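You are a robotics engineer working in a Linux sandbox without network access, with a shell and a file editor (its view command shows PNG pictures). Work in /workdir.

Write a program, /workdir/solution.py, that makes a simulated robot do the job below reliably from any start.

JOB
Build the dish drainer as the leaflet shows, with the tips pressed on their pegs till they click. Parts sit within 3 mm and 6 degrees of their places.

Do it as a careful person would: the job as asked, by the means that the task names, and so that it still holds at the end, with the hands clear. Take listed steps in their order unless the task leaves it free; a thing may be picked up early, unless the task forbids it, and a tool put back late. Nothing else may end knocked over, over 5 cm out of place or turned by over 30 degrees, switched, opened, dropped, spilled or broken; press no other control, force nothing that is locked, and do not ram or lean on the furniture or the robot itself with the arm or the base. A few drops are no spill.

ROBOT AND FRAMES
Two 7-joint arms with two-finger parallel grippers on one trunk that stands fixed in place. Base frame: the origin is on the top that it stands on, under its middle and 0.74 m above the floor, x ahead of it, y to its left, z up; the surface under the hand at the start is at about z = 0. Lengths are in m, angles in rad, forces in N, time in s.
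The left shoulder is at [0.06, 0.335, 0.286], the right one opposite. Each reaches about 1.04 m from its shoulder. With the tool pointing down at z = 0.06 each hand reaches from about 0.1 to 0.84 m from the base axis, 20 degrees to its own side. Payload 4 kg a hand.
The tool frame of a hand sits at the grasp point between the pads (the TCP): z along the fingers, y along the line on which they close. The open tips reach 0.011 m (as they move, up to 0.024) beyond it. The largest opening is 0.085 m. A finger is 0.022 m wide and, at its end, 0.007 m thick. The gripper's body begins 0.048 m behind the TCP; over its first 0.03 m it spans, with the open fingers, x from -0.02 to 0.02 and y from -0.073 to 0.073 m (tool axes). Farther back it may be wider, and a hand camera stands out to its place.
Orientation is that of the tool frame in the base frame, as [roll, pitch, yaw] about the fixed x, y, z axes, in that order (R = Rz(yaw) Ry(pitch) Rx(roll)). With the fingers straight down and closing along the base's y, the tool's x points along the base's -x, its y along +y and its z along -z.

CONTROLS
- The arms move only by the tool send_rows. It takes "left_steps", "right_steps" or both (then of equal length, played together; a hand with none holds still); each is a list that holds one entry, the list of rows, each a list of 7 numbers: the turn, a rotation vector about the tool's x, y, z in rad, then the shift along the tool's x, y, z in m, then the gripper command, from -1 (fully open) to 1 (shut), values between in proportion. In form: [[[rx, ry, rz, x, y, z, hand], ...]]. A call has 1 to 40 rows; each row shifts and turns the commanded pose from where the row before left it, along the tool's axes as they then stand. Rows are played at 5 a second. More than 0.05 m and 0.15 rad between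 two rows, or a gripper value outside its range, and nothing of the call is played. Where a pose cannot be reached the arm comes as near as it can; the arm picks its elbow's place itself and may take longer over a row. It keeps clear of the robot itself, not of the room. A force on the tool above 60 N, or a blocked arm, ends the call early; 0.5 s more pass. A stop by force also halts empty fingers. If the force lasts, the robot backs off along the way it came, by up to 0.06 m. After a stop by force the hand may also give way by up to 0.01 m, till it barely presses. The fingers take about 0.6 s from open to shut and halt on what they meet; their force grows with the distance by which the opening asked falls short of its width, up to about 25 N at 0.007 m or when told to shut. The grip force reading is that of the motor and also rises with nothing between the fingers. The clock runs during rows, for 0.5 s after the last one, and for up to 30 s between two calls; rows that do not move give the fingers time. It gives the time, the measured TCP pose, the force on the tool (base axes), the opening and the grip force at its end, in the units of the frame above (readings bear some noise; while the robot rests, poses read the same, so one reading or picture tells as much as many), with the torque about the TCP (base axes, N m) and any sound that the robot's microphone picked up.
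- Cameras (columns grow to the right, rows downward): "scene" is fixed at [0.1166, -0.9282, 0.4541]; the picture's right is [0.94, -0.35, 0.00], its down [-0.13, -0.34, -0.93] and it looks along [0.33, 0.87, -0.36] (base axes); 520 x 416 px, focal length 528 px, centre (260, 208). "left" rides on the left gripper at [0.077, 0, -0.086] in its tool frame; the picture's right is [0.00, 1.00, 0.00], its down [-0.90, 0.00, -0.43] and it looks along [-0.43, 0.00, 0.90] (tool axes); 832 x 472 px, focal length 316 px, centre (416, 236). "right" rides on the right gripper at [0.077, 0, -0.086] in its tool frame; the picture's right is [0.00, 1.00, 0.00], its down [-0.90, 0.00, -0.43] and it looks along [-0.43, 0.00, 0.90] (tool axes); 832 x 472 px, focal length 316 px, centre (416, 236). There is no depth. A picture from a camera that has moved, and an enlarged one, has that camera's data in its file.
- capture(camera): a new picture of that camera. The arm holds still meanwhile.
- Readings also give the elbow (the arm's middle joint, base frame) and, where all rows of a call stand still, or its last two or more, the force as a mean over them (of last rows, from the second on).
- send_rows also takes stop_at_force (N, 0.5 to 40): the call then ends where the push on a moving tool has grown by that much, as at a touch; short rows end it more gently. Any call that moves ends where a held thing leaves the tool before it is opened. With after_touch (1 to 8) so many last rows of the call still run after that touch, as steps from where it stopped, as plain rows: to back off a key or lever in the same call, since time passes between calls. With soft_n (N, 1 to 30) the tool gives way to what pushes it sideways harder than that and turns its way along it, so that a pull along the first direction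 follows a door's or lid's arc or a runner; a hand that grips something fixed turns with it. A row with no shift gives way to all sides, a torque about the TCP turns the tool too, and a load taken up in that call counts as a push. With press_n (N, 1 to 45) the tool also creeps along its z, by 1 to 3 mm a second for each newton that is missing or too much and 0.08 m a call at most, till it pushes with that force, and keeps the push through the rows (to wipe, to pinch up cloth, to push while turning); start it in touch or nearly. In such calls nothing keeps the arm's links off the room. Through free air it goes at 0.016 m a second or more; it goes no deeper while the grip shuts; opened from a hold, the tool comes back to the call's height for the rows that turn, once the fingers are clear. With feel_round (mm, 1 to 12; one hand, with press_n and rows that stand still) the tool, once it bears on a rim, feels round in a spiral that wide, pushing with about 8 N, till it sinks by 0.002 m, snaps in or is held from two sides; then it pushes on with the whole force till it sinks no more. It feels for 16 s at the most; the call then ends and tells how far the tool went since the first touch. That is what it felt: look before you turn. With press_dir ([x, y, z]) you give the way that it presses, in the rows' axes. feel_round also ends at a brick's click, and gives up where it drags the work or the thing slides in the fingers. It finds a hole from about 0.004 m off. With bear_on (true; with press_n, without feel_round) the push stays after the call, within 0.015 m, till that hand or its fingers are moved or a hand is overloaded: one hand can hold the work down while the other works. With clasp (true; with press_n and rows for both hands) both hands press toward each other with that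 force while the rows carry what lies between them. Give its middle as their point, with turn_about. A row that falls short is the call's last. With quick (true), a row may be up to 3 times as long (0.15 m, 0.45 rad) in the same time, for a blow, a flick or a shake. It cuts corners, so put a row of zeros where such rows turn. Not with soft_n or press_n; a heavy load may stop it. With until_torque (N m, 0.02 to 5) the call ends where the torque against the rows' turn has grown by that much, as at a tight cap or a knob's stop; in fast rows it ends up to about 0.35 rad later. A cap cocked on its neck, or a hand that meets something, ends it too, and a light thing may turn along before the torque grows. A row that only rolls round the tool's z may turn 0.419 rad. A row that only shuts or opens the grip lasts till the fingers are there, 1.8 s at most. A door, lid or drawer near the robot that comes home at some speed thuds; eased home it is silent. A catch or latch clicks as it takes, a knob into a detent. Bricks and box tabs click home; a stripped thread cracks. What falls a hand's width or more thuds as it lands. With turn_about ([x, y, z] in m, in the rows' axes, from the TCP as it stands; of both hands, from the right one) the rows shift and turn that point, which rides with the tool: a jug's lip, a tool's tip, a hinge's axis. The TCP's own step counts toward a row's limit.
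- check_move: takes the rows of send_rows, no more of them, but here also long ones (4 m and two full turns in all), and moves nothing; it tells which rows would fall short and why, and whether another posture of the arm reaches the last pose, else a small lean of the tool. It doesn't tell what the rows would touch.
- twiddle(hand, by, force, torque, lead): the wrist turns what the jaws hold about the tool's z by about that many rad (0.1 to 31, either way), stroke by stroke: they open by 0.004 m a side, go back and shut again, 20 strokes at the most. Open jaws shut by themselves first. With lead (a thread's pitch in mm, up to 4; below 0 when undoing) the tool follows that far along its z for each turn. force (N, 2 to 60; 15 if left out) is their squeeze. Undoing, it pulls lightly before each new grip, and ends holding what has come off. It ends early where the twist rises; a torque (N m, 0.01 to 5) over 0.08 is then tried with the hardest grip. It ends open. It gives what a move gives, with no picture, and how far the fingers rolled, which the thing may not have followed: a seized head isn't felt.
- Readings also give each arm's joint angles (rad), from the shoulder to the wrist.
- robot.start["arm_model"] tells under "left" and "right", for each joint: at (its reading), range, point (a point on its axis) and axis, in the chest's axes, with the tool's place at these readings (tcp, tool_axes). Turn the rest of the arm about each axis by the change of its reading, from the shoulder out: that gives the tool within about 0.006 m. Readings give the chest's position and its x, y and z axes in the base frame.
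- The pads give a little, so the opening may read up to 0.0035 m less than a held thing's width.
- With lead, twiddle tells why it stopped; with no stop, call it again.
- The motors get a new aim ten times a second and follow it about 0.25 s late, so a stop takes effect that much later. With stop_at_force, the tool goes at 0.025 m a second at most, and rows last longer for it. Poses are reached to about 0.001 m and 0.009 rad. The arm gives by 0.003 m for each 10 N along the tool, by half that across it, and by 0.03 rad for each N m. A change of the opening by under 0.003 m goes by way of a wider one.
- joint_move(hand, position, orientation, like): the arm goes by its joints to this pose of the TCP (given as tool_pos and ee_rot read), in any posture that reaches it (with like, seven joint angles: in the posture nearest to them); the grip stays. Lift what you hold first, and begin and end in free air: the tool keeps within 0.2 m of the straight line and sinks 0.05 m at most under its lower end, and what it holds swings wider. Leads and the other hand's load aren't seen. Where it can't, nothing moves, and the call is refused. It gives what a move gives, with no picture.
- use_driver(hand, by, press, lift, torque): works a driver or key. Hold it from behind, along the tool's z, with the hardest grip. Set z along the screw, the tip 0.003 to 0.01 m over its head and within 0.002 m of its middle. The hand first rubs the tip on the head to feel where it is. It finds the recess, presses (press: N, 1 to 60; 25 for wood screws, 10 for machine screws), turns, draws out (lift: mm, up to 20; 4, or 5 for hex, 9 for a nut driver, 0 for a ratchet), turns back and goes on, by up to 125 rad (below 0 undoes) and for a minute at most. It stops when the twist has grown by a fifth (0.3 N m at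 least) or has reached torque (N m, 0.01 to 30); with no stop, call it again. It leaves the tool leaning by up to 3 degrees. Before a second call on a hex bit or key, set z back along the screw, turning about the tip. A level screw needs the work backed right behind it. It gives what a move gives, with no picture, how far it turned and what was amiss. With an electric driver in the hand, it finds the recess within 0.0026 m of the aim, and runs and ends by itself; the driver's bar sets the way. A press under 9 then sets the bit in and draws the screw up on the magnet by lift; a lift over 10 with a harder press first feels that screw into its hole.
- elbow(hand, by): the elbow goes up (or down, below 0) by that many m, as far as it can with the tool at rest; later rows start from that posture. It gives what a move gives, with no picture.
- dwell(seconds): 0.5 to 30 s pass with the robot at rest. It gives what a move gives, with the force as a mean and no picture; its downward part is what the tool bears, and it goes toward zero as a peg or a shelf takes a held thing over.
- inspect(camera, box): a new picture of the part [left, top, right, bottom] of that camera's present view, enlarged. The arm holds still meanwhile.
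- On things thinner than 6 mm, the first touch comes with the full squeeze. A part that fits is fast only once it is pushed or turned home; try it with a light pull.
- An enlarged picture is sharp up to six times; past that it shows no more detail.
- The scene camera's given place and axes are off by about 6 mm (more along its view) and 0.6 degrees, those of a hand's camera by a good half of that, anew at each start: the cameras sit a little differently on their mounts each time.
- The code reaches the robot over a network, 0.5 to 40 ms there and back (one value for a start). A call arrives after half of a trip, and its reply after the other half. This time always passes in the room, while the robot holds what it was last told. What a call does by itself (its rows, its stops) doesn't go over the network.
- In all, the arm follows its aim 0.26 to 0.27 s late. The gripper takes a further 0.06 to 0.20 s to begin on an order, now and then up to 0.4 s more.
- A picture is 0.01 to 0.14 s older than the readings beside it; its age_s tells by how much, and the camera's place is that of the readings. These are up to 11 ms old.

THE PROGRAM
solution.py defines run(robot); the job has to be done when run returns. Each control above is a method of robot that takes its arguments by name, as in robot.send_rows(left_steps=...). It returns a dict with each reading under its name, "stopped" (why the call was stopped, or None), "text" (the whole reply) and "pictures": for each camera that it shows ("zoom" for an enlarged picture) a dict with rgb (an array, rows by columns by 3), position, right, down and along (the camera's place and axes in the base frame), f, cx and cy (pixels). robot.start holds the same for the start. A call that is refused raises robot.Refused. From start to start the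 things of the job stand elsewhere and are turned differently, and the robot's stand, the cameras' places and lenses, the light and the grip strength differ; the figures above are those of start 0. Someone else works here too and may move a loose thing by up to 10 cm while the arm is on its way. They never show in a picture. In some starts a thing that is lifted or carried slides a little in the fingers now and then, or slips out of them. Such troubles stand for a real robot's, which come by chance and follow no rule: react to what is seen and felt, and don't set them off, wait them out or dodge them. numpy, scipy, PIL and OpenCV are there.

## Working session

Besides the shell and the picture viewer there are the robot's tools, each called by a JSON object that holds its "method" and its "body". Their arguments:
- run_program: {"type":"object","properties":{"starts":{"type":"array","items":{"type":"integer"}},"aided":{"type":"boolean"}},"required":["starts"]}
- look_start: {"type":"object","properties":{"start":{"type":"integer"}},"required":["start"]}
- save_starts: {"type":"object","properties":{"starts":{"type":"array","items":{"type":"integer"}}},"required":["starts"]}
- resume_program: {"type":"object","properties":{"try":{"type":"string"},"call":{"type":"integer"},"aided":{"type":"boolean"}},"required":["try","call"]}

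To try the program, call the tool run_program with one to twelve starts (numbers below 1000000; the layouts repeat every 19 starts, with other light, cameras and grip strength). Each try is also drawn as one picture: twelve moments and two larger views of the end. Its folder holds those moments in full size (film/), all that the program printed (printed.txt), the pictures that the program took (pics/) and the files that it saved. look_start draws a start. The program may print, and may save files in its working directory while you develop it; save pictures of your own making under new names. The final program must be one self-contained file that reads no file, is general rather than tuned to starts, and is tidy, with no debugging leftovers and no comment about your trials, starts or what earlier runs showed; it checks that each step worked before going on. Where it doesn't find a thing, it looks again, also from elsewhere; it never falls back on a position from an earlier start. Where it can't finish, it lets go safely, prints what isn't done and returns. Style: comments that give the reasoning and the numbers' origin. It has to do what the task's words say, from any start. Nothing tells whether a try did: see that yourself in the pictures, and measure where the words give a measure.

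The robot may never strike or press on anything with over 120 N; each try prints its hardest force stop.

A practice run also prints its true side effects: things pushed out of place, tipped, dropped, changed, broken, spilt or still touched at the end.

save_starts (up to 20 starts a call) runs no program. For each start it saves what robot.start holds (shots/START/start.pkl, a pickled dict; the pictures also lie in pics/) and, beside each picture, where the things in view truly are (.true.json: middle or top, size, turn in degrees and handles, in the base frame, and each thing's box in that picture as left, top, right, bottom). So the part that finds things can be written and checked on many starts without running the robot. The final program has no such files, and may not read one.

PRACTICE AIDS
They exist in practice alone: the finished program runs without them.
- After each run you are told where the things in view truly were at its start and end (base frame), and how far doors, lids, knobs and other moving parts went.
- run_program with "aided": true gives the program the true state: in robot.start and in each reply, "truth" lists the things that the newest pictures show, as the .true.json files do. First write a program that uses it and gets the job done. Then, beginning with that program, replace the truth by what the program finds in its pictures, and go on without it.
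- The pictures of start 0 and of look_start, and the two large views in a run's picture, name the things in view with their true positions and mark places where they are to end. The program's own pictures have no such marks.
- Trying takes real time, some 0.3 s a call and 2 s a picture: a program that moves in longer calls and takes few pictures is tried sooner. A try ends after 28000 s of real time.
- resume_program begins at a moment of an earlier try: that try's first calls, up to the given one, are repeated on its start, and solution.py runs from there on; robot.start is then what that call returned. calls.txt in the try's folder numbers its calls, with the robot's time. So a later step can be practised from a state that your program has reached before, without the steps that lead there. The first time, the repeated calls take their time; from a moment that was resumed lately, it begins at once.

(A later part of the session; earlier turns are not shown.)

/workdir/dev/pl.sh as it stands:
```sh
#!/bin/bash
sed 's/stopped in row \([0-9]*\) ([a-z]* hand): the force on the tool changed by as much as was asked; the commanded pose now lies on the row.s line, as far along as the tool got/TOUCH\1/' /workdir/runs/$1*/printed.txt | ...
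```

```bash
cd /workdir; dev/pl.sh 012 400 | grep "TRIAL\|held\|CHECK\|Error" | head -16
```

```text
 held [ 1.01 -0.88 0.01 -0.23 -0.12 0.1 ] 0.91 0.59 7
CHECKPOINT 27 
 held [-0. -0.01 -0.13 -0. -0.05 0.04] 0.91 0.59 8
TRIAL ('round', 3) [ 1.72 0.35 12.75 -0.17] -> [-0.84 -1.85 -0.55 -0.14 -0.01 -0.69] [ 2.2 -0.3 3.6] 19.3 the right tool went since the first touch: [-0.003, -0.0015, 0.0]
 held [-0.01 -0. -0.09 0.06 -0.03 0.02] 0.91 0.59 9
TRIAL ('round', 3) [ 0.08 -1.69 13.24 0.31] -> [-0.28 1.06 -0.28 0.04 -0.09 0.37] [-0.4 -0.3 -0.2] 7.2 the right tool went since the first touch: [-0.0004, 0.0023, -0.012] | stopped in row 2 (right hand): it sank and bears again, or is held from two sides; the commanded pose is now the measured one
 held [ 0.11 -0.05 -0.32 0. -0.16 0.03] 0.91 0.59 10
TRIAL ('round', 3) [-1.14 0.97 12.84 -0.08] -> [ 1.19 0.57 -0.15 0.05 -0.17 -0.14] [-1.4 0.2 -0.2] 5.9 the right tool went since the first touch: [0.0013, -0.0007, -0.0115] | stopped in row 2 (right hand): it sank and bears again, or is held from two sides; the commanded pose is now the measured one
 held [ 0.04 0.04 -0.16 -0.03 -0.17 -0.03] 0.89 0.59 11
TRIAL ('round', 8) [ 1.14 -0.54 12.89 -0.05] -> [ 2.35 -1.07 -0.86 0.59 0.41 -0.56] [-5.3 2.4 5.8] 17.9 the right tool went since the first touch: [0.001, -0.0018, -0.0009]
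 held [-0.19 0.01 -0.29 0.1 0.34 -0.01] 0.88 0.59 12
TRIAL ('round', 8) [ 0.21 -1.66 12.78 0.01] -> [-1.28 1.28 5.37 0.62 1.79 -0.04] [ 0.4 -0.8 0.2] 4.9 the right tool went since the first touch: [0.0007, 0.0019, -0.0064] | stopped in row 2 (right hand): it sank and bears again, or is held from two sides; the commanded pose is now the measured one
 held [ 0.81 -0.01 -0.32 -0.07 -3.57 -0. ] 0.83 0.59 13
TRIAL ('round', 8) [-0.69 0.8 13.89 -0.12] -> [ 2.88 1.01 -2.07 -0.18 -0.78 -0.06] [ 0.2 -1. -0.1] 7.5 the right tool went since the first touch: [0.0013, 0.0002, -0.0106] | stopped in row 2 (right hand): it sank and bears again, or is held from two sides; the commanded pose is now the measured one
 held [ 0.02 -0.22 -0.41 0.84 -0.74 0.08] 0.81 0.59 14
TRIAL ('spiral', 2, 0) [ 1.67 -0.37 12.72 -0.14] -> [ 0.02 0.44 6.02 0.31 0.08 -0.24] [0.8 2.2 0.1] 8.6 
```

```bash
cd /workdir; ls; ls dev dev/src runs; wc -l dev/src/*.py dev/hooks.py; cat dev/build.sh
```

```text
__pycache__
dev
pics
runs
shots
solution.py
start0
tmp
dev:
base0.py
build.sh
ck.sh
eng.py
geo_hoop.py
geo_parts.py
geo_tray.py
geo_tray2.py
hooks.py
mont.py
pl.sh
src
tray0.pkl
tray1.pkl
ut.py

dev/src:
a_shapes.py
b_vision.py
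d_motion.py
e_plan.py
f_job.py

runs:
002_start1
003_start0
004_start0
005_start0
006_start0
007_start13
008_start13
008_start4
009_start0
010_start0
011_start0
012_start0
  270 dev/src/a_shapes.py
  263 dev/src/b_vision.py
  193 dev/src/d_motion.py
  136 dev/src/e_plan.py
  206 dev/src/f_job.py
   61 dev/hooks.py
 1129 total
#!/bin/bash
cd /workdir/dev
if [ "$1" = final ]; then python - <<'P'
import glob
parts=[''.join(l for l in open(f) if not l.rstrip().endswith('# LOG')).strip('\n') for f in sorted(glob.glob('src/*.py'))]
open('../solution.py','w').write('\n\n\n'.join(parts)+'\n')
P
else cat src/*.py hooks.py $1 > ../solution.py; fi
python -m py_compile ../solution.py
```

```bash
cd /workdir; cat dev/src/a_shapes.py
```

```text
"""Builds the dish drainer in the order of its leaflet: rails, hoops, pegs, tips, cup, dividers.

Every thing has a model made of convex solids. Its pose is found by laying the model's outline
on the edges in the hand cameras' pictures. The fits leave under 1 mm of play while a camera sits
some millimetres off its stated place, so each camera is first calibrated on the tray. Each part
is then looked at before it is gripped, measured in the fingers just above its seat, lowered with
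a force stop, and looked at again once it is let go.
"""
import functools
import itertools

import cv2
import numpy as np
from scipy.ndimage import gaussian_filter1d, maximum_filter
from scipy.spatial import ConvexHull
from scipy.spatial.transform import Rotation

MM = 0.001
DEG = np.pi / 180
UP = np.array([0.0, 0.0, 1.0])


class Trouble(Exception):
    """A step did not work; the text says what was seen or felt."""


# ---------------------------------------------------------------------------------------------
# Poses: 4 x 4 matrices, in metres
# ---------------------------------------------------------------------------------------------

def shift(x=0.0, y=0.0, z=0.0):
    pose = np.eye(4)
    pose[:3, 3] = x, y, z
    return pose


def turn(x=0.0, y=0.0, z=0.0):
    """The pose that turns by this rotation vector."""
    pose = np.eye(4)
    pose[:3, :3] = Rotation.from_rotvec([x, y, z]).as_matrix()
    return pose


def inverse(pose):
    result = np.eye(4)
    result[:3, :3] = pose[:3, :3].T
    result[:3, 3] = -pose[:3, :3].T @ pose[:3, 3]
    return result


def apply(pose, points):
    return np.asarray(points) @ pose[:3, :3].T + pose[:3, 3]


def step_of(pose):
    """Shift and rotation vector of a pose, as six numbers."""
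    return np.r_[pose[:3, 3], Rotation.from_matrix(pose[:3, :3]).as_rotvec()]


def pose_of(step):
    return shift(*step[:3]) @ turn(*step[3:6])


def heading(pose):
    return np.arctan2(pose[1, 0], pose[0, 0])


def lean(pose):
    """Angle between the pose's z and the vertical."""
    return np.arccos(np.clip(pose[2, 2], -1, 1))


def distance(a, b):
    return np.linalg.norm(a[:3, 3] - b[:3, 3])


def wrap(angle):
    return (angle + np.pi) % (2 * np.pi) - np.pi


HAND_DOWN = turn(y=np.pi)


# ---------------------------------------------------------------------------------------------
# Shapes. All sizes are in mm, measured in enlarged pictures from calibrated hand cameras.
# ---------------------------------------------------------------------------------------------

class Solid:
    """A convex piece of a thing. `look` names its colour; None is for a piece that is only in
    the way. A "hole" is a flat dark spot on a face that looks along the thing's z."""

    def __init__(self, points_mm, look=None):
        self.points = np.asarray(points_mm, float) * MM
        self.look = look
        self.stuff = look and look.split()[0]
        self.centre = (self.points.min(0) + self.points.max(0)) / 2
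        self.radius = np.linalg.norm(self.points - self.centre, axis=1).max()

    def planes(self):
        return np.unique(ConvexHull(self.points).equations.round(7), axis=0)

    def surface(self):
        """Points all over the faces: 3 mm apart, and further on large pieces."""
        spacing = max(3 * MM, self.radius / 30)
        points = []
        for a, b, c in self.points[ConvexHull(self.points).simplices]:
            count = int(max(np.linalg.norm(side) for side in (b - a, c - a, c - b)) / spacing) + 1
            u, v = np.mgrid[:count + 1, :count + 1].reshape(2, -1, 1) / count
            points.append((a + u * (b - a) + v * (c - a))[(u + v).ravel() <= 1])
        points = np.vstack(points)
        return points[np.unique((points / spacing).round(), axis=0, return_index=True)[1]]


def lathe(profile, x=0.0, y=0.0, sides=32):
    """Corners of a round piece; `profile` lists (radius, z)."""
    angles = np.arange(sides) * 2 * np.pi / sides
    return np.array([[x + r * np.cos(a), y + r * np.sin(a), z] for r, z in profile for a in angles])


def block(half_x, half_y, heights, x=0.0, y=0.0, rounding=0.0):
    """Corners of a box whose upright edges may be rounded."""
    rim = []
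    for quarter, (sx, sy) in enumerate([(1, 1), (-1, 1), (-1, -1), (1, -1)]):
        for a in np.linspace(0, np.pi / 2, 5 if rounding else 1) + quarter * np.pi / 2:
            rim.append([x + sx * (half_x - rounding) + rounding * np.cos(a),
                        y + sy * (half_y - rounding) + rounding * np.sin(a)])
    return np.array([[px, py, z] for z in heights for px, py in rim])


def rod(start, end, radius, sides=16):
    """Corners of a cylinder between two points (x, z) of the plane y = 0."""
    (x0, z0), (x1, z1) = start, end
    across = np.array([z0 - z1, 0, x1 - x0]) / np.hypot(x1 - x0, z1 - z0)
    angles = np.arange(sides) * 2 * np.pi / sides
    ring = radius * (np.outer(np.cos(angles), [0, 1, 0]) + np.outer(np.sin(angles), across))
    return np.vstack([ring + [x0, 0, z0], ring + [x1, 0, z1]])


# The tray's x runs from its hoop end to its cup end, as in the leaflet's view from above.
FLOOR = 8.5
RAIL_X, RAIL_Y, PIN_SPAN = -58, 50, 95
HOOP_PITCH = 36
HOOP_HEIGHT = {"low hoop": 70, "tall hoop": 105}
SOCKET_X, SOCKET_Y = 76, 62
CUP_X = 135
SLOT_Y = 21.3


def tray_shape():
    solids = [Solid(block(175, 100, (FLOOR - 0.5, FLOOR), rounding=14))]
    for s, t in itertools.product((-1, 1), repeat=2):
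        pin = lathe([(4, FLOOR), (4, 26), (2, 29)], RAIL_X + s * PIN_SPAN, t * RAIL_Y, 20)
        solids.append(Solid(pin, "white"))
        solids.append(Solid(block(1.45, 11.9, (FLOOR, 20), CUP_X + s * 27.5, t * 40), "white"))
    for s in (-1, 1):
        solids.append(Solid(block(11.9, 1.45, (FLOOR, 20), CUP_X, s * 67.5), "white"))
        solids.append(Solid(block(161, 1.5, (0, 15.2), y=s * 98.4)))
        solids.append(Solid(block(1.5, 86, (0, 15.2), x=s * 173.4)))
    for s in (-1, 0, 1):
        solids.append(Solid(lathe([(13.1, FLOOR), (13.1, 29.7)], SOCKET_X, s * SOCKET_Y), "white"))
    return solids


def rail_shape():
    holes = [(3.85, k * HOOP_PITCH) for k in range(-2, 3)] + [(4.65, s * PIN_SPAN) for s in (-1, 1)]
    return ([Solid(block(107, 10.9, (0, 22)), "wood")]
            + [Solid(lathe([(r, 22)], x, sides=24), "hole") for r, x in holes])


def hoop_shape(height, look):
    """6 mm wire with round-ended legs 100 mm apart, bends of 14 mm radius and a sleeve on top."""
    solids = [Solid(rod((-33, height), (33, height), 6.1, 24), look)]
    for s in (-1, 1):
        bend = [(s * (36 + 14 * np.cos(a)), height - 14 + 14 * np.sin(a))
                for a in np.linspace(0, np.pi / 2, 4)]
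        solids.append(Solid(lathe([(1.2, 0.2), (2.4, 1.2), (3, 3), (3, 40)], s * 50, sides=16),
                            "steel end"))
        line = [(s * 50, 39)] + bend[:-1] + [(s * 32, height)]
        solids += [Solid(rod(a, b, 3), "steel") for a, b in zip(line, line[1:])]
    return solids


def cup_shape():
    """A floor and four walls, 3 mm thick."""
    corners = np.vstack([block(65, 25, (0, 79.5), rounding=6), block(62, 22, (0, 79.5))])
    walls = [corners[s * corners[:, axis] >= inner] for axis, inner in enumerate((62, 22))
             for s in (-1, 1)]
    return ([Solid(wall, "cup") for wall in walls + [block(65, 25, (0, 3), rounding=6)]]
            + [Solid(block(62, 22, (79.5,), rounding=3), "hole")])


def leaflet_shape():
    """The card leans back along x; its prop behind it makes a wedge."""
    card = [[x, y, z] for x, z in ((0, 2), (185, 265), (188, 263), (3, 0)) for y in (-210, 210)]
    return [Solid(card, "cup"), Solid(card + [[193, -210, 0], [193, 210, 0]])]


SHAPES = {
    "tray": tray_shape(),
    "rail": rail_shape(),
    "low hoop": hoop_shape(HOOP_HEIGHT["low hoop"], "white"),
    "tall hoop": hoop_shape(HOOP_HEIGHT["tall hoop"], "teal"),
    "peg": [Solid(lathe([(8, 0), (8, 36), (6, 40)]), "wood"),
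            Solid(lathe([(6, 30), (6, 97), (4.2, 100)]), "wood")],
    "tip": [Solid(lathe([(10.45, 0), (10.45, 15.3), (8, 20)], sides=40), "teal")],
    "cup": cup_shape(),
    "divider": [Solid(block(21, 46, (-1.8, 1.8), y=46, rounding=4)[:, [0, 2, 1]], "teal")],
    "hoop holder": [Solid(block(68, 105, (0, 8)), "brown"), Solid(block(60, 92, (8, 30)))],
    "peg holder": [Solid(block(28, 110, (0, 8)), "brown"), Solid(block(14, 102, (8, 30)))],
    "leaflet": leaflet_shape(),
}
HOLDER_FLOOR = 8


def finger_reach(opening):
    """How far the fingertips stand out past the TCP: they swing on links of 57 mm."""
    return (np.sqrt(57 ** 2 - (opening / MM / 2 - 5) ** 2) - 35.3) * MM


@functools.lru_cache(maxsize=None)
def finger_shape(opening_mm):
    """The two fingers with their links, and the palm, in the tool frame."""
    inner, end = opening_mm / 2, finger_reach(opening_mm * MM) / MM
    elbow = -66 - 0.28 * opening_mm
    outlines = [(11, [(inner, end), (inner + 7, end), (inner + 13, end - 7),
                      (inner + 13, end - 38), (inner, end - 38)]),
                (19.5, [(inner, end - 40), (inner + 13, end - 38), (20, -82), (6, -82)]),
                (14, [(inner + 10, end - 40), (inner + 30, end - 44), (68, elbow + 4),
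                      (60, elbow - 6), (inner + 10, end - 54)])]
    solids = [Solid([[x, s * y, z] for x in (-half, half) for y, z in outline])
              for half, outline in outlines for s in (-1, 1)]
    palm = [[x, s * y, z] for s in (-1, 1) for w, y, z in ((16, 22, -50), (20, 42, -85))
            for x in (-w, w)]
    return solids + [Solid(palm)]


# The rest of the hand: its body, the camera, the box opposite, the wrist's housing and the wrist.
HAND_SHAPE = [Solid(lathe([(40, -85), (40, -150)], sides=12)),
              Solid(block(22, 17, (-84, -118), x=78)),
              Solid(block(13, 17, (-82, -120), x=-43)),
              Solid(block(25, 46, (-142, -167), x=56)),
              Solid(lathe([(42, -150), (48, -340)], sides=12))]

# The feet of the two arms and the camera post between them, in the base frame.
ROBOT_SHAPE = [Solid(lathe([(50, 0), (50, 340)], x, y, 12))
               for x, y in ((60, 335), (0, 0), (60, -335))]


class Thing:
    """Something on the table, with its pose as last seen."""

    def __init__(self, kind, pose, shape=None):
        self.kind = kind
        self.pose = pose
        self.shape = shape or SHAPES[kind]

    def corners(self):
        return apply(self.pose, np.vstack([solid.points for solid in self.shape]))

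    def surface(self):
        return apply(self.pose, np.vstack([solid.surface for solid in self.shape
                                           if solid.look != "hole"]))

    def middle(self):
        corners = self.corners()
        return (corners.min(0) + corners.max(0)) / 2
```

```bash
cd /workdir; cat dev/src/b_vision.py
```

```text
# ---------------------------------------------------------------------------------------------
# Seeing
# ---------------------------------------------------------------------------------------------

# For each look, the mixes of red, green and blue that drop where one leaves such a thing. A drop
# in such a mix keeps its place under any colour cast. Between the fingers teal goes nearly black.
# Steel mirrors what is round it, so either way counts; a leg's end is only clear over its hole.
BRIGHT, DARK = np.array([0.5, 0.4, 0.1]), np.array([-0.5, -0.5, 0.0])
EDGE_MIXES = {"white": [BRIGHT], "hole": [DARK], "wood": [(0.8, 0.2, -1.0)],
              "teal": [(-1.0, 0.7, 0.3), 0.3 * DARK], "cup": [(1.0, 0.2, -0.8)],
              "brown": [(0.3, -0.4, -0.6)], "steel": [BRIGHT, DARK], "steel end": [BRIGHT]}
WEAK_EDGE = 3.0  # grey levels a pixel; the cameras' grain stays below this after smoothing


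class Lens:
    """How a hand camera differs from its stated place and focal length."""

    def __init__(self):
        self.offset = np.eye(4)
        self.scale = 1.0


class View:
    """A picture from a hand camera, with the pose that the hand had."""

    def __init__(self, picture, lens, tool, opening):
        self.rgb = picture["rgb"].astype(np.float32)
        self.size = np.array(self.rgb.shape[1::-1])
        self.stated = stated_camera(picture)
        self.stated_focal = picture["f"]
        self.centre = np.array([picture["cx"], picture["cy"]]) - 0.5
        self.lens = lens
        self.tool = tool
        self.fingers = Thing("fingers", tool, finger_shape(round(opening / MM)))
        self.slopes = {}

    @property
    def camera(self):
        return self.stated @ self.lens.offset

    @property
    def focal(self):
        return self.stated_focal * self.lens.scale

    def project(self, points):
        """Pixels of points in the base frame. What is behind the camera lands far outside."""
        local = apply(inverse(self.camera), points)
        return local[..., :2] / np.maximum(local[..., 2:], 5 * MM) * self.focal + self.centre

    def shows(self, pixels, border=3):
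        return ((pixels >= border) & (pixels <= self.size - 1 - border)).all(-1)

    def pixel_size(self, point):
        """The width in m that one pixel covers at this point."""
        return max(apply(inverse(self.camera), point)[2], 0.03) / self.focal

    def colours(self, pixels):
        pixels = pixels.astype(np.float32)
        return cv2.remap(self.rgb, pixels[..., 0], pixels[..., 1], cv2.INTER_LINEAR,
                         borderMode=cv2.BORDER_REPLICATE)


def stated_camera(picture):
    left, _, right = np.linalg.svd(np.array([picture[k] for k in ("right", "down", "along")]).T)
    pose = shift(*picture["position"])
    pose[:3, :3] = left @ right
    return pose


class Shadow:
    """The convex patch that one solid covers in a view."""

    def __init__(self, view, solid, pose):
        self.solid, self.pose = solid, pose
        points = apply(pose, solid.points)
        pixels = view.project(points)
        order = cv2.convexHull(pixels.astype(np.float32), returnPoints=False).ravel()
        self.points, self.pixels = points[order], pixels[order]
        sides = np.roll(self.pixels, -1, 0) - self.pixels
        self.lengths = np.maximum(np.hypot(*sides.T), 1e-6)
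        self.normals = np.c_[sides[:, 1], -sides[:, 0]] / self.lengths[:, None]
        self.low, self.high = self.pixels.min(0), self.pixels.max(0)

    def rim(self, spacing):
        """Points round the patch's rim, `spacing` pixels apart, and their outward normals."""
        ends = np.r_[0, np.cumsum(self.lengths)]
        along = np.arange(spacing / 2, ends[-1], spacing)
        side = np.searchsorted(ends, along, "right") - 1
        part = ((along - ends[side]) / self.lengths[side])[:, None]
        points = self.points[side] * (1 - part) + np.roll(self.points, -1, 0)[side] * part
        return points, self.normals[side]

    def covers(self, pixels, margin):
        offsets = (self.pixels * self.normals).sum(1)
        return (pixels @ self.normals.T - offsets).max(1) < margin

    def in_front_of(self, eye, points):
        """Whether the rays from the eye enter this solid before they reach their points."""
        to_solid = inverse(self.pose)
        eye, points = apply(to_solid, eye), apply(to_solid, points)
        planes = self.solid.planes
        height = planes[:, :3] @ eye + planes[:, 3]
        facing = height > 0
        lengths = np.linalg.norm(points - eye, axis=1)
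        rays = (points - eye) / lengths[:, None]
        entry = (height[facing] / np.maximum(-rays @ planes[facing, :3].T, 1e-9)).max(1, initial=0)
        # A ray that only grazes the solid passes it at its far end at the latest.
        return np.minimum(entry, (rays @ (self.solid.points - eye).T).max(1)) < lengths - 0.7 * MM


def shadows(view, things):
    return [Shadow(view, solid, thing.pose) for thing in things for solid in thing.shape]


def outline(view, thing, cover, spacing):
    """The edges of a thing that should show in a view, by look: {look: (points, normals)}.
    `cover` holds the shadows of what else is there."""
    eye = view.camera[:3, 3]
    own = shadows(view, [thing])
    blockers = [s for s in own + cover if s.solid.look != "hole"]
    found = {}
    for shadow in own:
        look = shadow.solid.look
        if look is None or (shadow.high < 0).any() or (shadow.low > view.size).any():
            continue
        if look == "hole" and (eye - shadow.points[0]) @ thing.pose[:3, 2] < 0.02:
            continue
        points, normals = shadow.rim(spacing)
        pixels = view.project(points)
        seen = view.shows(pixels)
        for other in blockers:
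            if other is shadow or (other.low > shadow.high + 3).any() \
                    or (other.high < shadow.low - 3).any():
                continue
            if other.solid.stuff == shadow.solid.stuff:  # no edge shows within one colour
                seen &= ~other.covers(pixels + 1.5 * normals, 0.5)
            elif not (look == "hole" and other in own):
                near = seen & other.covers(pixels, 2.5)
                if near.any():
                    seen[near] = ~other.in_front_of(eye, points[near])
        if seen.any():
            found.setdefault(look, []).append((points[seen], normals[seen]))
    return {look: tuple(np.vstack(part) for part in zip(*pieces)) for look, pieces in found.items()}


def find_edges(view, look, pixels, normals, reach):
    """Offset along each normal of the best edge within `reach` pixels, and its strength."""
    steps = np.arange(-reach - 2, reach + 2.01, 0.5)
    lines = pixels[:, None] + normals[:, None] * steps[:, None]
    sideways = normals[:, None, ::-1] * [-1, 1]
    profile = sum(view.colours(lines + k * sideways) for k in (-1, 0, 1)) / 3
    slope = 2 * gaussian_filter1d(profile, 1.4, axis=1, order=1)
    slope = (-slope @ np.transpose(EDGE_MIXES[look])).max(2)
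    peaks = np.zeros_like(slope)
    inner = slope[:, 1:-1]
    peaks[:, 1:-1] = np.where((inner >= slope[:, :-2]) & (inner > slope[:, 2:]), inner, 0)
    # The root keeps a strong edge further off from outvoting a fair one close by.
    best = (np.sqrt(np.maximum(peaks, 0)) * np.exp(-0.5 * (steps / reach) ** 2)).argmax(1)
    best, rows = best.clip(1, len(steps) - 2), np.arange(len(pixels))
    before, at, after = slope[rows, best - 1], slope[rows, best], slope[rows, best + 1]
    between = ((before - after) / np.minimum(before - 2 * at + after, -1e-6)).clip(-1, 1)
    return steps[best] + 0.25 * between, peaks[rows, best]


def measure(view, thing, cover, reach):
    """Compares a thing's outline with the picture. Gives the outline's points; for each, how far
    (m, across the view) it should move, and along which direction in space; and whether an edge
    was found there at all."""
    size = view.pixel_size(thing.middle())
    camera = view.camera
    parts = [(np.zeros((0, 3)), np.zeros(0), np.zeros((0, 3)), np.zeros(0, bool))]
    spacing = np.clip(1.2 * MM / size, 2, 6)
    for look, (points, normals) in outline(view, thing, cover, spacing).items():
        pixels = view.project(points)
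        offset, strength = find_edges(view, look, pixels, normals, max(2.0, reach / size))
        depth = apply(inverse(camera), points)[:, 2]
        slant = ((pixels - view.centre) * normals).sum(1) / view.focal
        parts.append((points, offset * depth / view.focal,
                      np.c_[normals, -slant] @ camera[:3, :3].T, strength > WEAK_EDGE))
    return [np.concatenate(column) for column in zip(*parts)]


def robust_step(slopes, wanted, noise, reach, drift, spread):
    """Least squares in which edges count little that stray by a good part of `reach`. `drift` is
    how far the unknowns are from what was believed before, `spread` how far they may well be."""
    step = np.zeros(len(spread))
    for _ in range(8):
        misfit = wanted - slopes @ step
        scale = np.maximum(noise, 1.5 * np.median(np.abs(misfit)))
        tolerance = np.maximum(scale, 0.4 * reach)
        # Neighbouring edge points share their errors; some eight of them count as one.
        weight = 1 / (1 + (misfit / tolerance) ** 2) ** 2 / scale ** 2 / 8
        normal = slopes.T @ (slopes * weight[:, None]) + np.diag(spread ** -2.0)
        step = np.linalg.solve(normal, slopes.T @ (weight * wanted) - drift / spread ** 2)
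    return step


def motion_slopes(frame, points, directions):
    """How a small shift and turn in `frame` moves the points along their directions."""
    local, along = apply(inverse(frame), points), directions @ frame[:3, :3]
    return np.c_[along, np.cross(local, along)]


def spread_of(x=0.0, y=0.0, z=0.0, roll=0.0, pitch=0.0, yaw=0.0):
    """Expected doubt about a pose, given in mm and degrees; what is left out is taken as known."""
    return np.maximum(np.r_[np.array([x, y, z]) * MM, np.array([roll, pitch, yaw]) * DEG], 1e-7)


def fit(thing, views, others, spread, reach=4 * MM, frame=None):
    """Moves a copy of the thing till its outline lies on the edges in the views. `spread` is in
    the axes of `frame` (the thing's own if left out). Gives the pose, the share of the outline
    that has an edge on it, and the outline's visible length in m."""
    frame = thing.pose if frame is None else frame
    in_frame = inverse(frame) @ thing.pose
    trial = Thing(thing.kind, thing.pose, thing.shape)
    others = [other for other in others if other is not thing]
    covers = [shadows(view, others + [view.fingers]) for view in views]
    sizes = [view.pixel_size(thing.middle()) for view in views]
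    moved = np.eye(4)
    for share in (1, 1, 0.6, 0.35, 0.2, 0.1, 0.1):
        results = [measure(view, trial, cover, reach * share) for view, cover in zip(views, covers)]
        pixel = np.concatenate([np.full(len(r[0]), size) for r, size in zip(results, sizes)])
        points, wanted, directions, found = [np.concatenate(c) for c in zip(*results)]
        if found.sum() < 8:
            return thing.pose, 0.0, 0.0
        slopes = motion_slopes(frame @ moved, points, directions)
        noise = np.maximum(0.6 * pixel[found], 0.12 * MM)
        step = robust_step(slopes[found], wanted[found], noise, reach * share, step_of(moved),
                           spread)
        moved = moved @ pose_of(step)
        trial.pose = frame @ moved @ in_frame
    on_edge = found & (np.abs(wanted - slopes @ step) < np.maximum(pixel, 0.4 * MM))
    length = np.clip(1.2 * MM, 2 * pixel, 6 * pixel)
    return trial.pose, (on_edge @ length) / length.sum(), length.sum()


def calibrate(lens, tray, views, others):
    """Finds the camera's true mount and focal length, and the tray's pose, as those with which
    the tray fits all views at once. Gives the share of the outline that then lies on edges."""
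    # The mount is off by about 4 mm (more along the view) and 0.4 degrees, the lens by 0.5 %.
    spread = np.r_[spread_of(20, 20, 0.5, yaw=5), spread_of(5, 5, 8, 0.6, 0.6, 0.6), 0.008]
    first = tray.pose
    for reach in np.array([8, 8, 5, 3, 2, 1, 0.7, 0.7]) * MM:
        rows = []
        for view in views:
            cover = shadows(view, others + [view.fingers])
            points, wanted, directions, found = measure(view, tray, cover, reach)
            camera = view.camera
            across = (apply(inverse(camera), points) * (directions @ camera[:3, :3]))[:, :2].sum(1)
            slopes = np.c_[motion_slopes(tray.pose, points, directions),
                           -motion_slopes(camera, points, directions), across]
            rows.append((slopes, wanted, found, np.full(len(found), view.pixel_size(tray.middle()))))
        slopes, wanted, found, pixel = [np.concatenate(column) for column in zip(*rows)]
        if found.sum() < 100:
            return 0.0
        drift = np.r_[step_of(inverse(first) @ tray.pose), step_of(lens.offset), lens.scale - 1]
        step = robust_step(slopes[found], wanted[found], 0.5 * pixel[found], reach, drift, spread)
        tray.pose = tray.pose @ pose_of(step[:6])
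        lens.offset = lens.offset @ pose_of(step[6:12])
        lens.scale *= 1 + step[12]
    return np.mean(found & (np.abs(wanted - slopes @ step) < np.maximum(pixel, 0.4 * MM)))
```

```bash
cd /workdir; cat dev/src/d_motion.py dev/src/e_plan.py
```

```text
# ---------------------------------------------------------------------------------------------
# Moving
# ---------------------------------------------------------------------------------------------

UPPER_ARM, FOREARM, WRIST_TO_TCP = 0.421, 0.314, 0.310  # from the robot's arm model
FULL_OPENING = 0.085
ROWS_A_CALL = 40
STILL = [0.0] * 6


def tool_pose(position, yaw, tilt=(0.0, 0.0)):
    """The tool pointing down, turned by `yaw`, then tilted by a level rotation vector."""
    return shift(*position) @ turn(*tilt) @ turn(z=yaw) @ HAND_DOWN


def yaw_and_tilt(pose):
    axis = np.cross(-UP, pose[:3, 2])
    sine = np.linalg.norm(axis)
    tilt = axis[:2] * np.arctan2(sine, -pose[2, 2]) / max(sine, 1e-9)
    return heading(turn(*-tilt) @ pose @ HAND_DOWN), tilt


def raised(pose, by):
    return shift(z=by) @ pose


def straight(start, goal, stride, angle_stride=0.1):
    """Poses along the straight way from start to goal, without the start."""
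    step = step_of(inverse(start) @ goal)
    count = int(np.ceil(max(np.linalg.norm(step[:3]) / stride,
                            np.linalg.norm(step[3:]) / angle_stride, 1e-6)))
    return [start @ pose_of(step * (k + 1) / count) for k in range(count)]


class Arm:
    """One arm with its gripper and camera. `state` is shared and holds the newest readings."""

    def __init__(self, robot, state, side):
        self.robot, self.state, self.side = robot, state, side
        self.sign = 1 if side == "left" else -1
        chest = np.array(robot.start["chest position"])
        self.shoulder = chest + robot.start["arm_model"][side]["point"][1]
        self.grip_order = -1.0
        self.lens = Lens()
        self.mount = None
        self.full_view = robot.start["pictures"][side]

    # Readings

    def read(self, name):
        return np.array(self.state[f"{self.side}_{name}"])

    @property
    def pose(self):
        pose = shift(*self.read("tool_pos"))
        pose[:3, :3] = Rotation.from_euler("xyz", self.read("ee_rot")).as_matrix()
        return pose

    @property
    def opening(self):
        return float(self.read("opening"))

    # Posture. With the elbow up the wrist lies in the upright plane through the shoulder, and the
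    # last joint reads pi - winding: how far the hand is turned from facing its own shoulder.

    def polar(self, pose):
        """Distance and bearing of the wrist from the shoulder's axis, and the winding."""
        wrist = apply(pose, [0, 0, -WRIST_TO_TCP]) - self.shoulder
        bearing = np.arctan2(wrist[1], wrist[0])
        winding = self.sign * (yaw_and_tilt(pose)[0] - bearing) % (2 * np.pi)
        return np.hypot(*wrist[:2]), bearing, winding

    def posture(self, pose):
        """Joint angles of the elbow-up posture for a pose, or None if it is out of reach."""
        radius, bearing, winding = self.polar(pose)
        height = apply(pose, [0, 0, -WRIST_TO_TCP])[2] - self.shoulder[2]
        span = np.hypot(radius, height)
        # The elbow's end stop leaves 0.243 m between shoulder and wrist; straight, it is 0.735 m.
        if not 0.255 < span < 0.72 or radius < 0.15:
            return None
        elbow = np.arccos((span ** 2 - UPPER_ARM ** 2 - FOREARM ** 2) / (2 * UPPER_ARM * FOREARM))
        shoulder = (np.pi / 2 - np.arctan2(height, radius)
                    - np.arctan2(FOREARM * np.sin(elbow), UPPER_ARM + FOREARM * np.cos(elbow)))
        forearm = np.r_[np.sin(shoulder + elbow) * np.array([np.cos(bearing), np.sin(bearing)]),
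                        np.cos(shoulder + elbow)]
        wrist = np.arccos(np.clip(forearm @ pose[:3, 2], -1, 1))
        return [-self.sign * bearing, shoulder, 0.0, elbow, 0.0, wrist, np.pi - winding]

    def can_take(self, pose):
        """Whether the pose leaves the wrist's joints (ends at 2.04 and 3.05 rad) some room."""
        joints = self.posture(pose)
        return joints is not None and joints[5] < 1.9 and abs(joints[6]) < 2.6

    def swing(self, start, goal):
        """Poses from start to goal that go round the shoulder and keep off the wrist's stop."""
        ends = [np.r_[self.polar(pose), pose[2, 3], yaw_and_tilt(pose)[1]] for pose in (start, goal)]
        if distance(start, self.pose) < 0.3:  # near its stop only the joint tells the winding
            wound = np.pi - self.read("joint angles")[6]
            if abs(wrap(ends[0][2])) < 0.7:
                ends[0][2] = wound + wrap(ends[0][2] - wound)

        def between(share):
            radius, bearing, winding, height, *tilt = ends[0] + (ends[1] - ends[0]) * share
            pose = tool_pose([0, 0, height], bearing + self.sign * winding, tilt)
            wrist = self.shoulder[:2] + radius * np.array([np.cos(bearing), np.sin(bearing)])
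            pose[:2, 3] = wrist + WRIST_TO_TCP * pose[:2, 2]
            return pose

        coarse = [between(share) for share in np.linspace(0, 1, 9)]
        steps = np.array([step_of(inverse(a) @ b) for a, b in zip(coarse, coarse[1:])])
        rows = 8 * max(np.linalg.norm(steps[:, :3], axis=1).max() / 0.045,
                       np.linalg.norm(steps[:, 3:], axis=1).max() / 0.135)
        # Easing in and out spares the grip; the middle rows are then 1.25 times the mean.
        shares = np.linspace(0, 1, int(rows * 1.25) + 2)[1:]
        return [between(0.5 * s + 0.5 * s * s * (3 - 2 * s)) for s in shares]

    # Rows

    def rows(self, poses):
        rows, last = [], self.pose
        for pose in poses:
            step = step_of(inverse(last) @ pose)
            rows.append([float(v) for v in (*step[3:], *step[:3], self.grip_order)])
            last = pose
        return rows

    def send(self, rows, **options):
        """Plays rows; gives why they were stopped, or None."""
        for first in range(0, len(rows), ROWS_A_CALL):
            steps = {f"{self.side}_steps": [rows[first:first + ROWS_A_CALL]]}
            reply = self.robot.send_rows(**steps, **options)
            self.state.update(reply)
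            if reply["stopped"]:
                return reply["stopped"]
        return None

    def follow(self, poses, **options):
        return self.send(self.rows(poses) + [STILL + [self.grip_order]], **options)

    def settle(self, goal, point=(0, 0, 0), within=0.5 * MM, tries=3):
        """Corrects till `point` (tool frame) is where the goal has it. The arm's aim moves in
        steps of about 1 mm and half a degree, so the turn is put right first, then the point."""
        for attempt in range(tries):
            pose = self.pose
            if attempt == 0 and np.linalg.norm(step_of(inverse(pose) @ goal)[3:]) > 0.4 * DEG:
                self.follow(straight(pose, goal, 0.01, 0.05))
                continue
            miss = apply(goal, point) - apply(pose, point)
            note('   settle', miss * 1000)  # LOG
            if np.abs(miss * [1, 1, 0.5]).max() < within:
                break
            self.follow(straight(pose, shift(*miss) @ pose, 0.01))

    def feel(self, by, force, stride=3 * MM):
        """Shifts the tool till it meets `force` newtons; tells whether it did. The arm stops a
        row late, so a short `stride` makes the touch gentle."""
        goal = shift(*by) @ self.pose
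        return self.send(self.rows(straight(self.pose, goal, stride)), stop_at_force=force)

    def set_opening(self, width):
        self.grip_order = float(np.clip(1 - 2 * width / FULL_OPENING, -1, 1))
        self.send([STILL + [self.grip_order]] * 2)

    def unfold(self, goal):
        """Goes by the joints to the elbow-up posture of a pose, from whatever posture."""
        angles = Rotation.from_matrix(goal[:3, :3]).as_euler("xyz")
        self.state.update(self.robot.joint_move(
            hand=self.side, position=goal[:3, 3].tolist(), orientation=angles.tolist(),
            like=[float(angle) for angle in self.posture(goal)]))

    # Pictures

    def look(self, points=None):
        """A new view; with points (base frame), enlarged to show just these."""
        picture = None
        if points is not None:
            local = apply(inverse(self.pose @ self.mount @ self.lens.offset), points)
            pixels = (local[:, :2] / np.maximum(local[:, 2:], 0.02) * self.full_view["f"]
                      + [self.full_view["cx"], self.full_view["cy"]])
            size = np.array(self.full_view["rgb"].shape[1::-1])
            low, high = pixels.min(0).clip(0, size), pixels.max(0).clip(0, size)
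            half = np.maximum((high - low) / 2 + 8, size / 10)  # five times at the most
            if (half < 0.42 * size).all():
                middle = np.clip((low + high) / 2, half, size - half)
                box = [int(v) for v in (*(middle - half), *(middle + half))]
                picture = self.robot.inspect(camera=self.side, box=box)["pictures"]["zoom"]
        if picture is None:
            picture = self.robot.capture(camera=self.side)["pictures"][self.side]
        if self.mount is None:
            self.mount = inverse(self.pose) @ stated_camera(picture)
        return View(picture, self.lens, stated_camera(picture) @ inverse(self.mount), self.opening)


# ---------------------------------------------------------------------------------------------
# Choosing a grip and a way
# ---------------------------------------------------------------------------------------------

ROUND_KINDS = ("peg", "tip")
ENTRY_ROOM, EXIT_ROOM = 12 * MM, 7 * MM  # by how much the fingers are wider than the part
ROOMY = 0.03  # more room than this is not worth anything


def clearance(shape, pose, cloud):
    """The least distance of a shape from the table and from a cloud of points, up to ROOMY."""
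    corners = apply(pose, np.vstack([solid.points for solid in shape]))
    low, high = corners.min(0), corners.max(0)
    near = apply(inverse(pose), cloud[((cloud > low - ROOMY) & (cloud < high + ROOMY)).all(1)])
    least = min(ROOMY, low[2])
    for solid in shape:
        points = near[np.abs(near - solid.centre).max(1) < solid.radius + max(least, 0)]
        if len(points) and solid.look != "hole":
            least = min(least, (points @ solid.planes[:, :3].T + solid.planes[:, 3]).max(1).min())
    return least


def hand_clearance(pose, opening, cloud):
    """The hand's body is known less well than its fingers, so it keeps 8 mm more."""
    return min(clearance(finger_shape(round(opening / MM)), pose, cloud),
               clearance(HAND_SHAPE, pose, cloud) - 8 * MM)


def cloud_of(things):
    return np.vstack([thing.surface() for thing in things])


def grip_sites(kind):
    """Where a part can be pinched, in its own frame: (point in mm, the axis along which the
    fingers close, width in mm, how far in mm the fingertips go past the point, cost)."""
    x, y, _ = np.eye(3)
    if kind == "rail":
        return [((along, 0, 14), y, 22, 9, abs(along) / 40) for along in range(-72, 73, 18)]
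    if kind.endswith("hoop"):
        return [((0, 0, HOOP_HEIGHT[kind]), y, 12, 12, 0)]
    if kind == "peg":
        return [((0, 0, 85), y, 12, 14, 0)]
    if kind == "tip":
        return [((0, 0, 12), y, 21, 7, 0)]
    if kind == "cup":
        return [((0, s * 23.5, 68), y, 3, 12, 0) for s in (-1, 1)]
    return [((0, 0, 80), y, 4, 12, 0)]


def likenesses(kind):
    """The turns after which a part looks and fits the same."""
    count = 24 if kind in ROUND_KINDS else 2
    return [turn(z=2 * np.pi * k / count) for k in range(count)]


class Grip:
    """One way to take a part and bring it to a goal."""

    def __init__(self, arm, thing, width, pick, place, pad, cost):
        self.arm, self.thing, self.width, self.cost = arm, thing, width, cost
        self.pick, self.place = pick, place  # poses of the tool
        self.pad = pad  # the point between the pads, along the tool's z
        self.held = inverse(pick) @ thing.pose  # the part's pose in the tool frame


def pose_cost(arm, pose):
    """Best is an upright hand on its own side, well inside its reach and far from the wrist's
    stop. None is for a pose that won't do."""
    slant = np.pi - lean(pose)
    if slant > 62 * DEG or abs(pose[2, 1]) > 0.26 or not arm.can_take(pose):
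        return None
    radius, _, winding = arm.polar(pose)
    return (slant / (25 * DEG) + (max(0.32 - radius, radius - 0.6, 0) / 0.06) ** 2
            + (max(-arm.sign * pose[1, 3] - 0.05, 0) / 0.09) ** 2
            + 0.3 * abs(winding - np.pi / 2) / np.pi + max(abs(winding - np.pi) - 2.1, 0))


def best_pose(arm, ends, tool, width, extra, cloud, limit):
    """Of the likenesses `ends` of a part's pose, the one at which the hand (`tool`, in the part's
    frame) fits best, opened by `extra` and coming from above. Gives (cost, the tool's pose)."""
    costs = [(pose_cost(arm, end @ tool), end) for end in ends]
    best = (limit, None)
    for cost, end in sorted((c for c in costs if c[0] is not None), key=lambda c: c[0]):
        if cost >= best[0]:
            break
        room = hand_clearance(end @ tool, width, cloud)
        for height in (0, 0.015, 0.04, 0.08):
            if room > MM:
                room = min(room, hand_clearance(raised(end @ tool, height), width + extra, cloud))
        cost += max(4.9 * MM - room, 0) / (2 * MM)
        if room > MM and cost < best[0]:
            best = (cost, end @ tool)
    return best


def choose_grip(arms, thing, goal, cloud, limit=30):
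    """The cheapest grip with which an arm gets at both the part and its goal, or None."""
    starts, goals = [[end @ like for like in likenesses(thing.kind)] for end in (thing.pose, goal)]
    own = Thing(thing.kind, np.eye(4)).surface()
    options = []
    for point, closing, width, bite, cost in grip_sites(thing.kind):
        site = shift(*np.array(point) * MM) @ turn(z=-np.arctan2(closing[0], closing[1]))
        for angle, less in itertools.product(range(-60, 61, 15), (0, 3)):
            pad = finger_reach(width * MM) - (bite - less) * MM
            tool = site @ turn(y=angle * DEG) @ HAND_DOWN @ shift(z=-pad)
            options.append((abs(angle) / 25, cost + less / 3, tool, width * MM, pad))
    best = None
    for slant_cost, cost, tool, width, pad in sorted(options, key=lambda o: o[0] + o[1]):
        if cost + slant_cost >= limit:
            break
        if hand_clearance(raised(tool, 1), width + EXIT_ROOM, own + UP) < MM:
            continue
        for arm in arms:
            pick_cost, pick = best_pose(arm, starts, tool, width, ENTRY_ROOM, cloud,
                                        limit - cost - slant_cost)
            if pick is None:
                continue
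            place_cost, place = best_pose(arm, goals, tool, width, EXIT_ROOM, cloud,
                                          limit - cost - pick_cost)
            if place is not None:
                limit = cost + pick_cost + place_cost
                best = Grip(arm, thing, width, pick, place, pad, limit)
    return best


def route(arm, goal, cloud, load=()):
    """Poses that lead up, round the shoulder and down to the goal, as low as leaves 2 cm of room.
    `load` is the shape of what is held, in the tool frame."""
    start = arm.pose
    for height in np.arange(max(start[2, 3], goal[2, 3]), 0.52, 0.025):
        top, over = raised(start, height - start[2, 3]), raised(goal, height - goal[2, 3])
        way = arm.swing(top, over)
        if all(arm.posture(pose) is not None and hand_clearance(pose, arm.opening, cloud) > 0.015
               and (not load or clearance(load, pose, cloud) > 0.02) for pose in way[::-1]):
            return straight(start, top, 0.03) + [top] + way + [over] + straight(over, goal, 0.03)
    raise Trouble("there is no free way for the hand")
```

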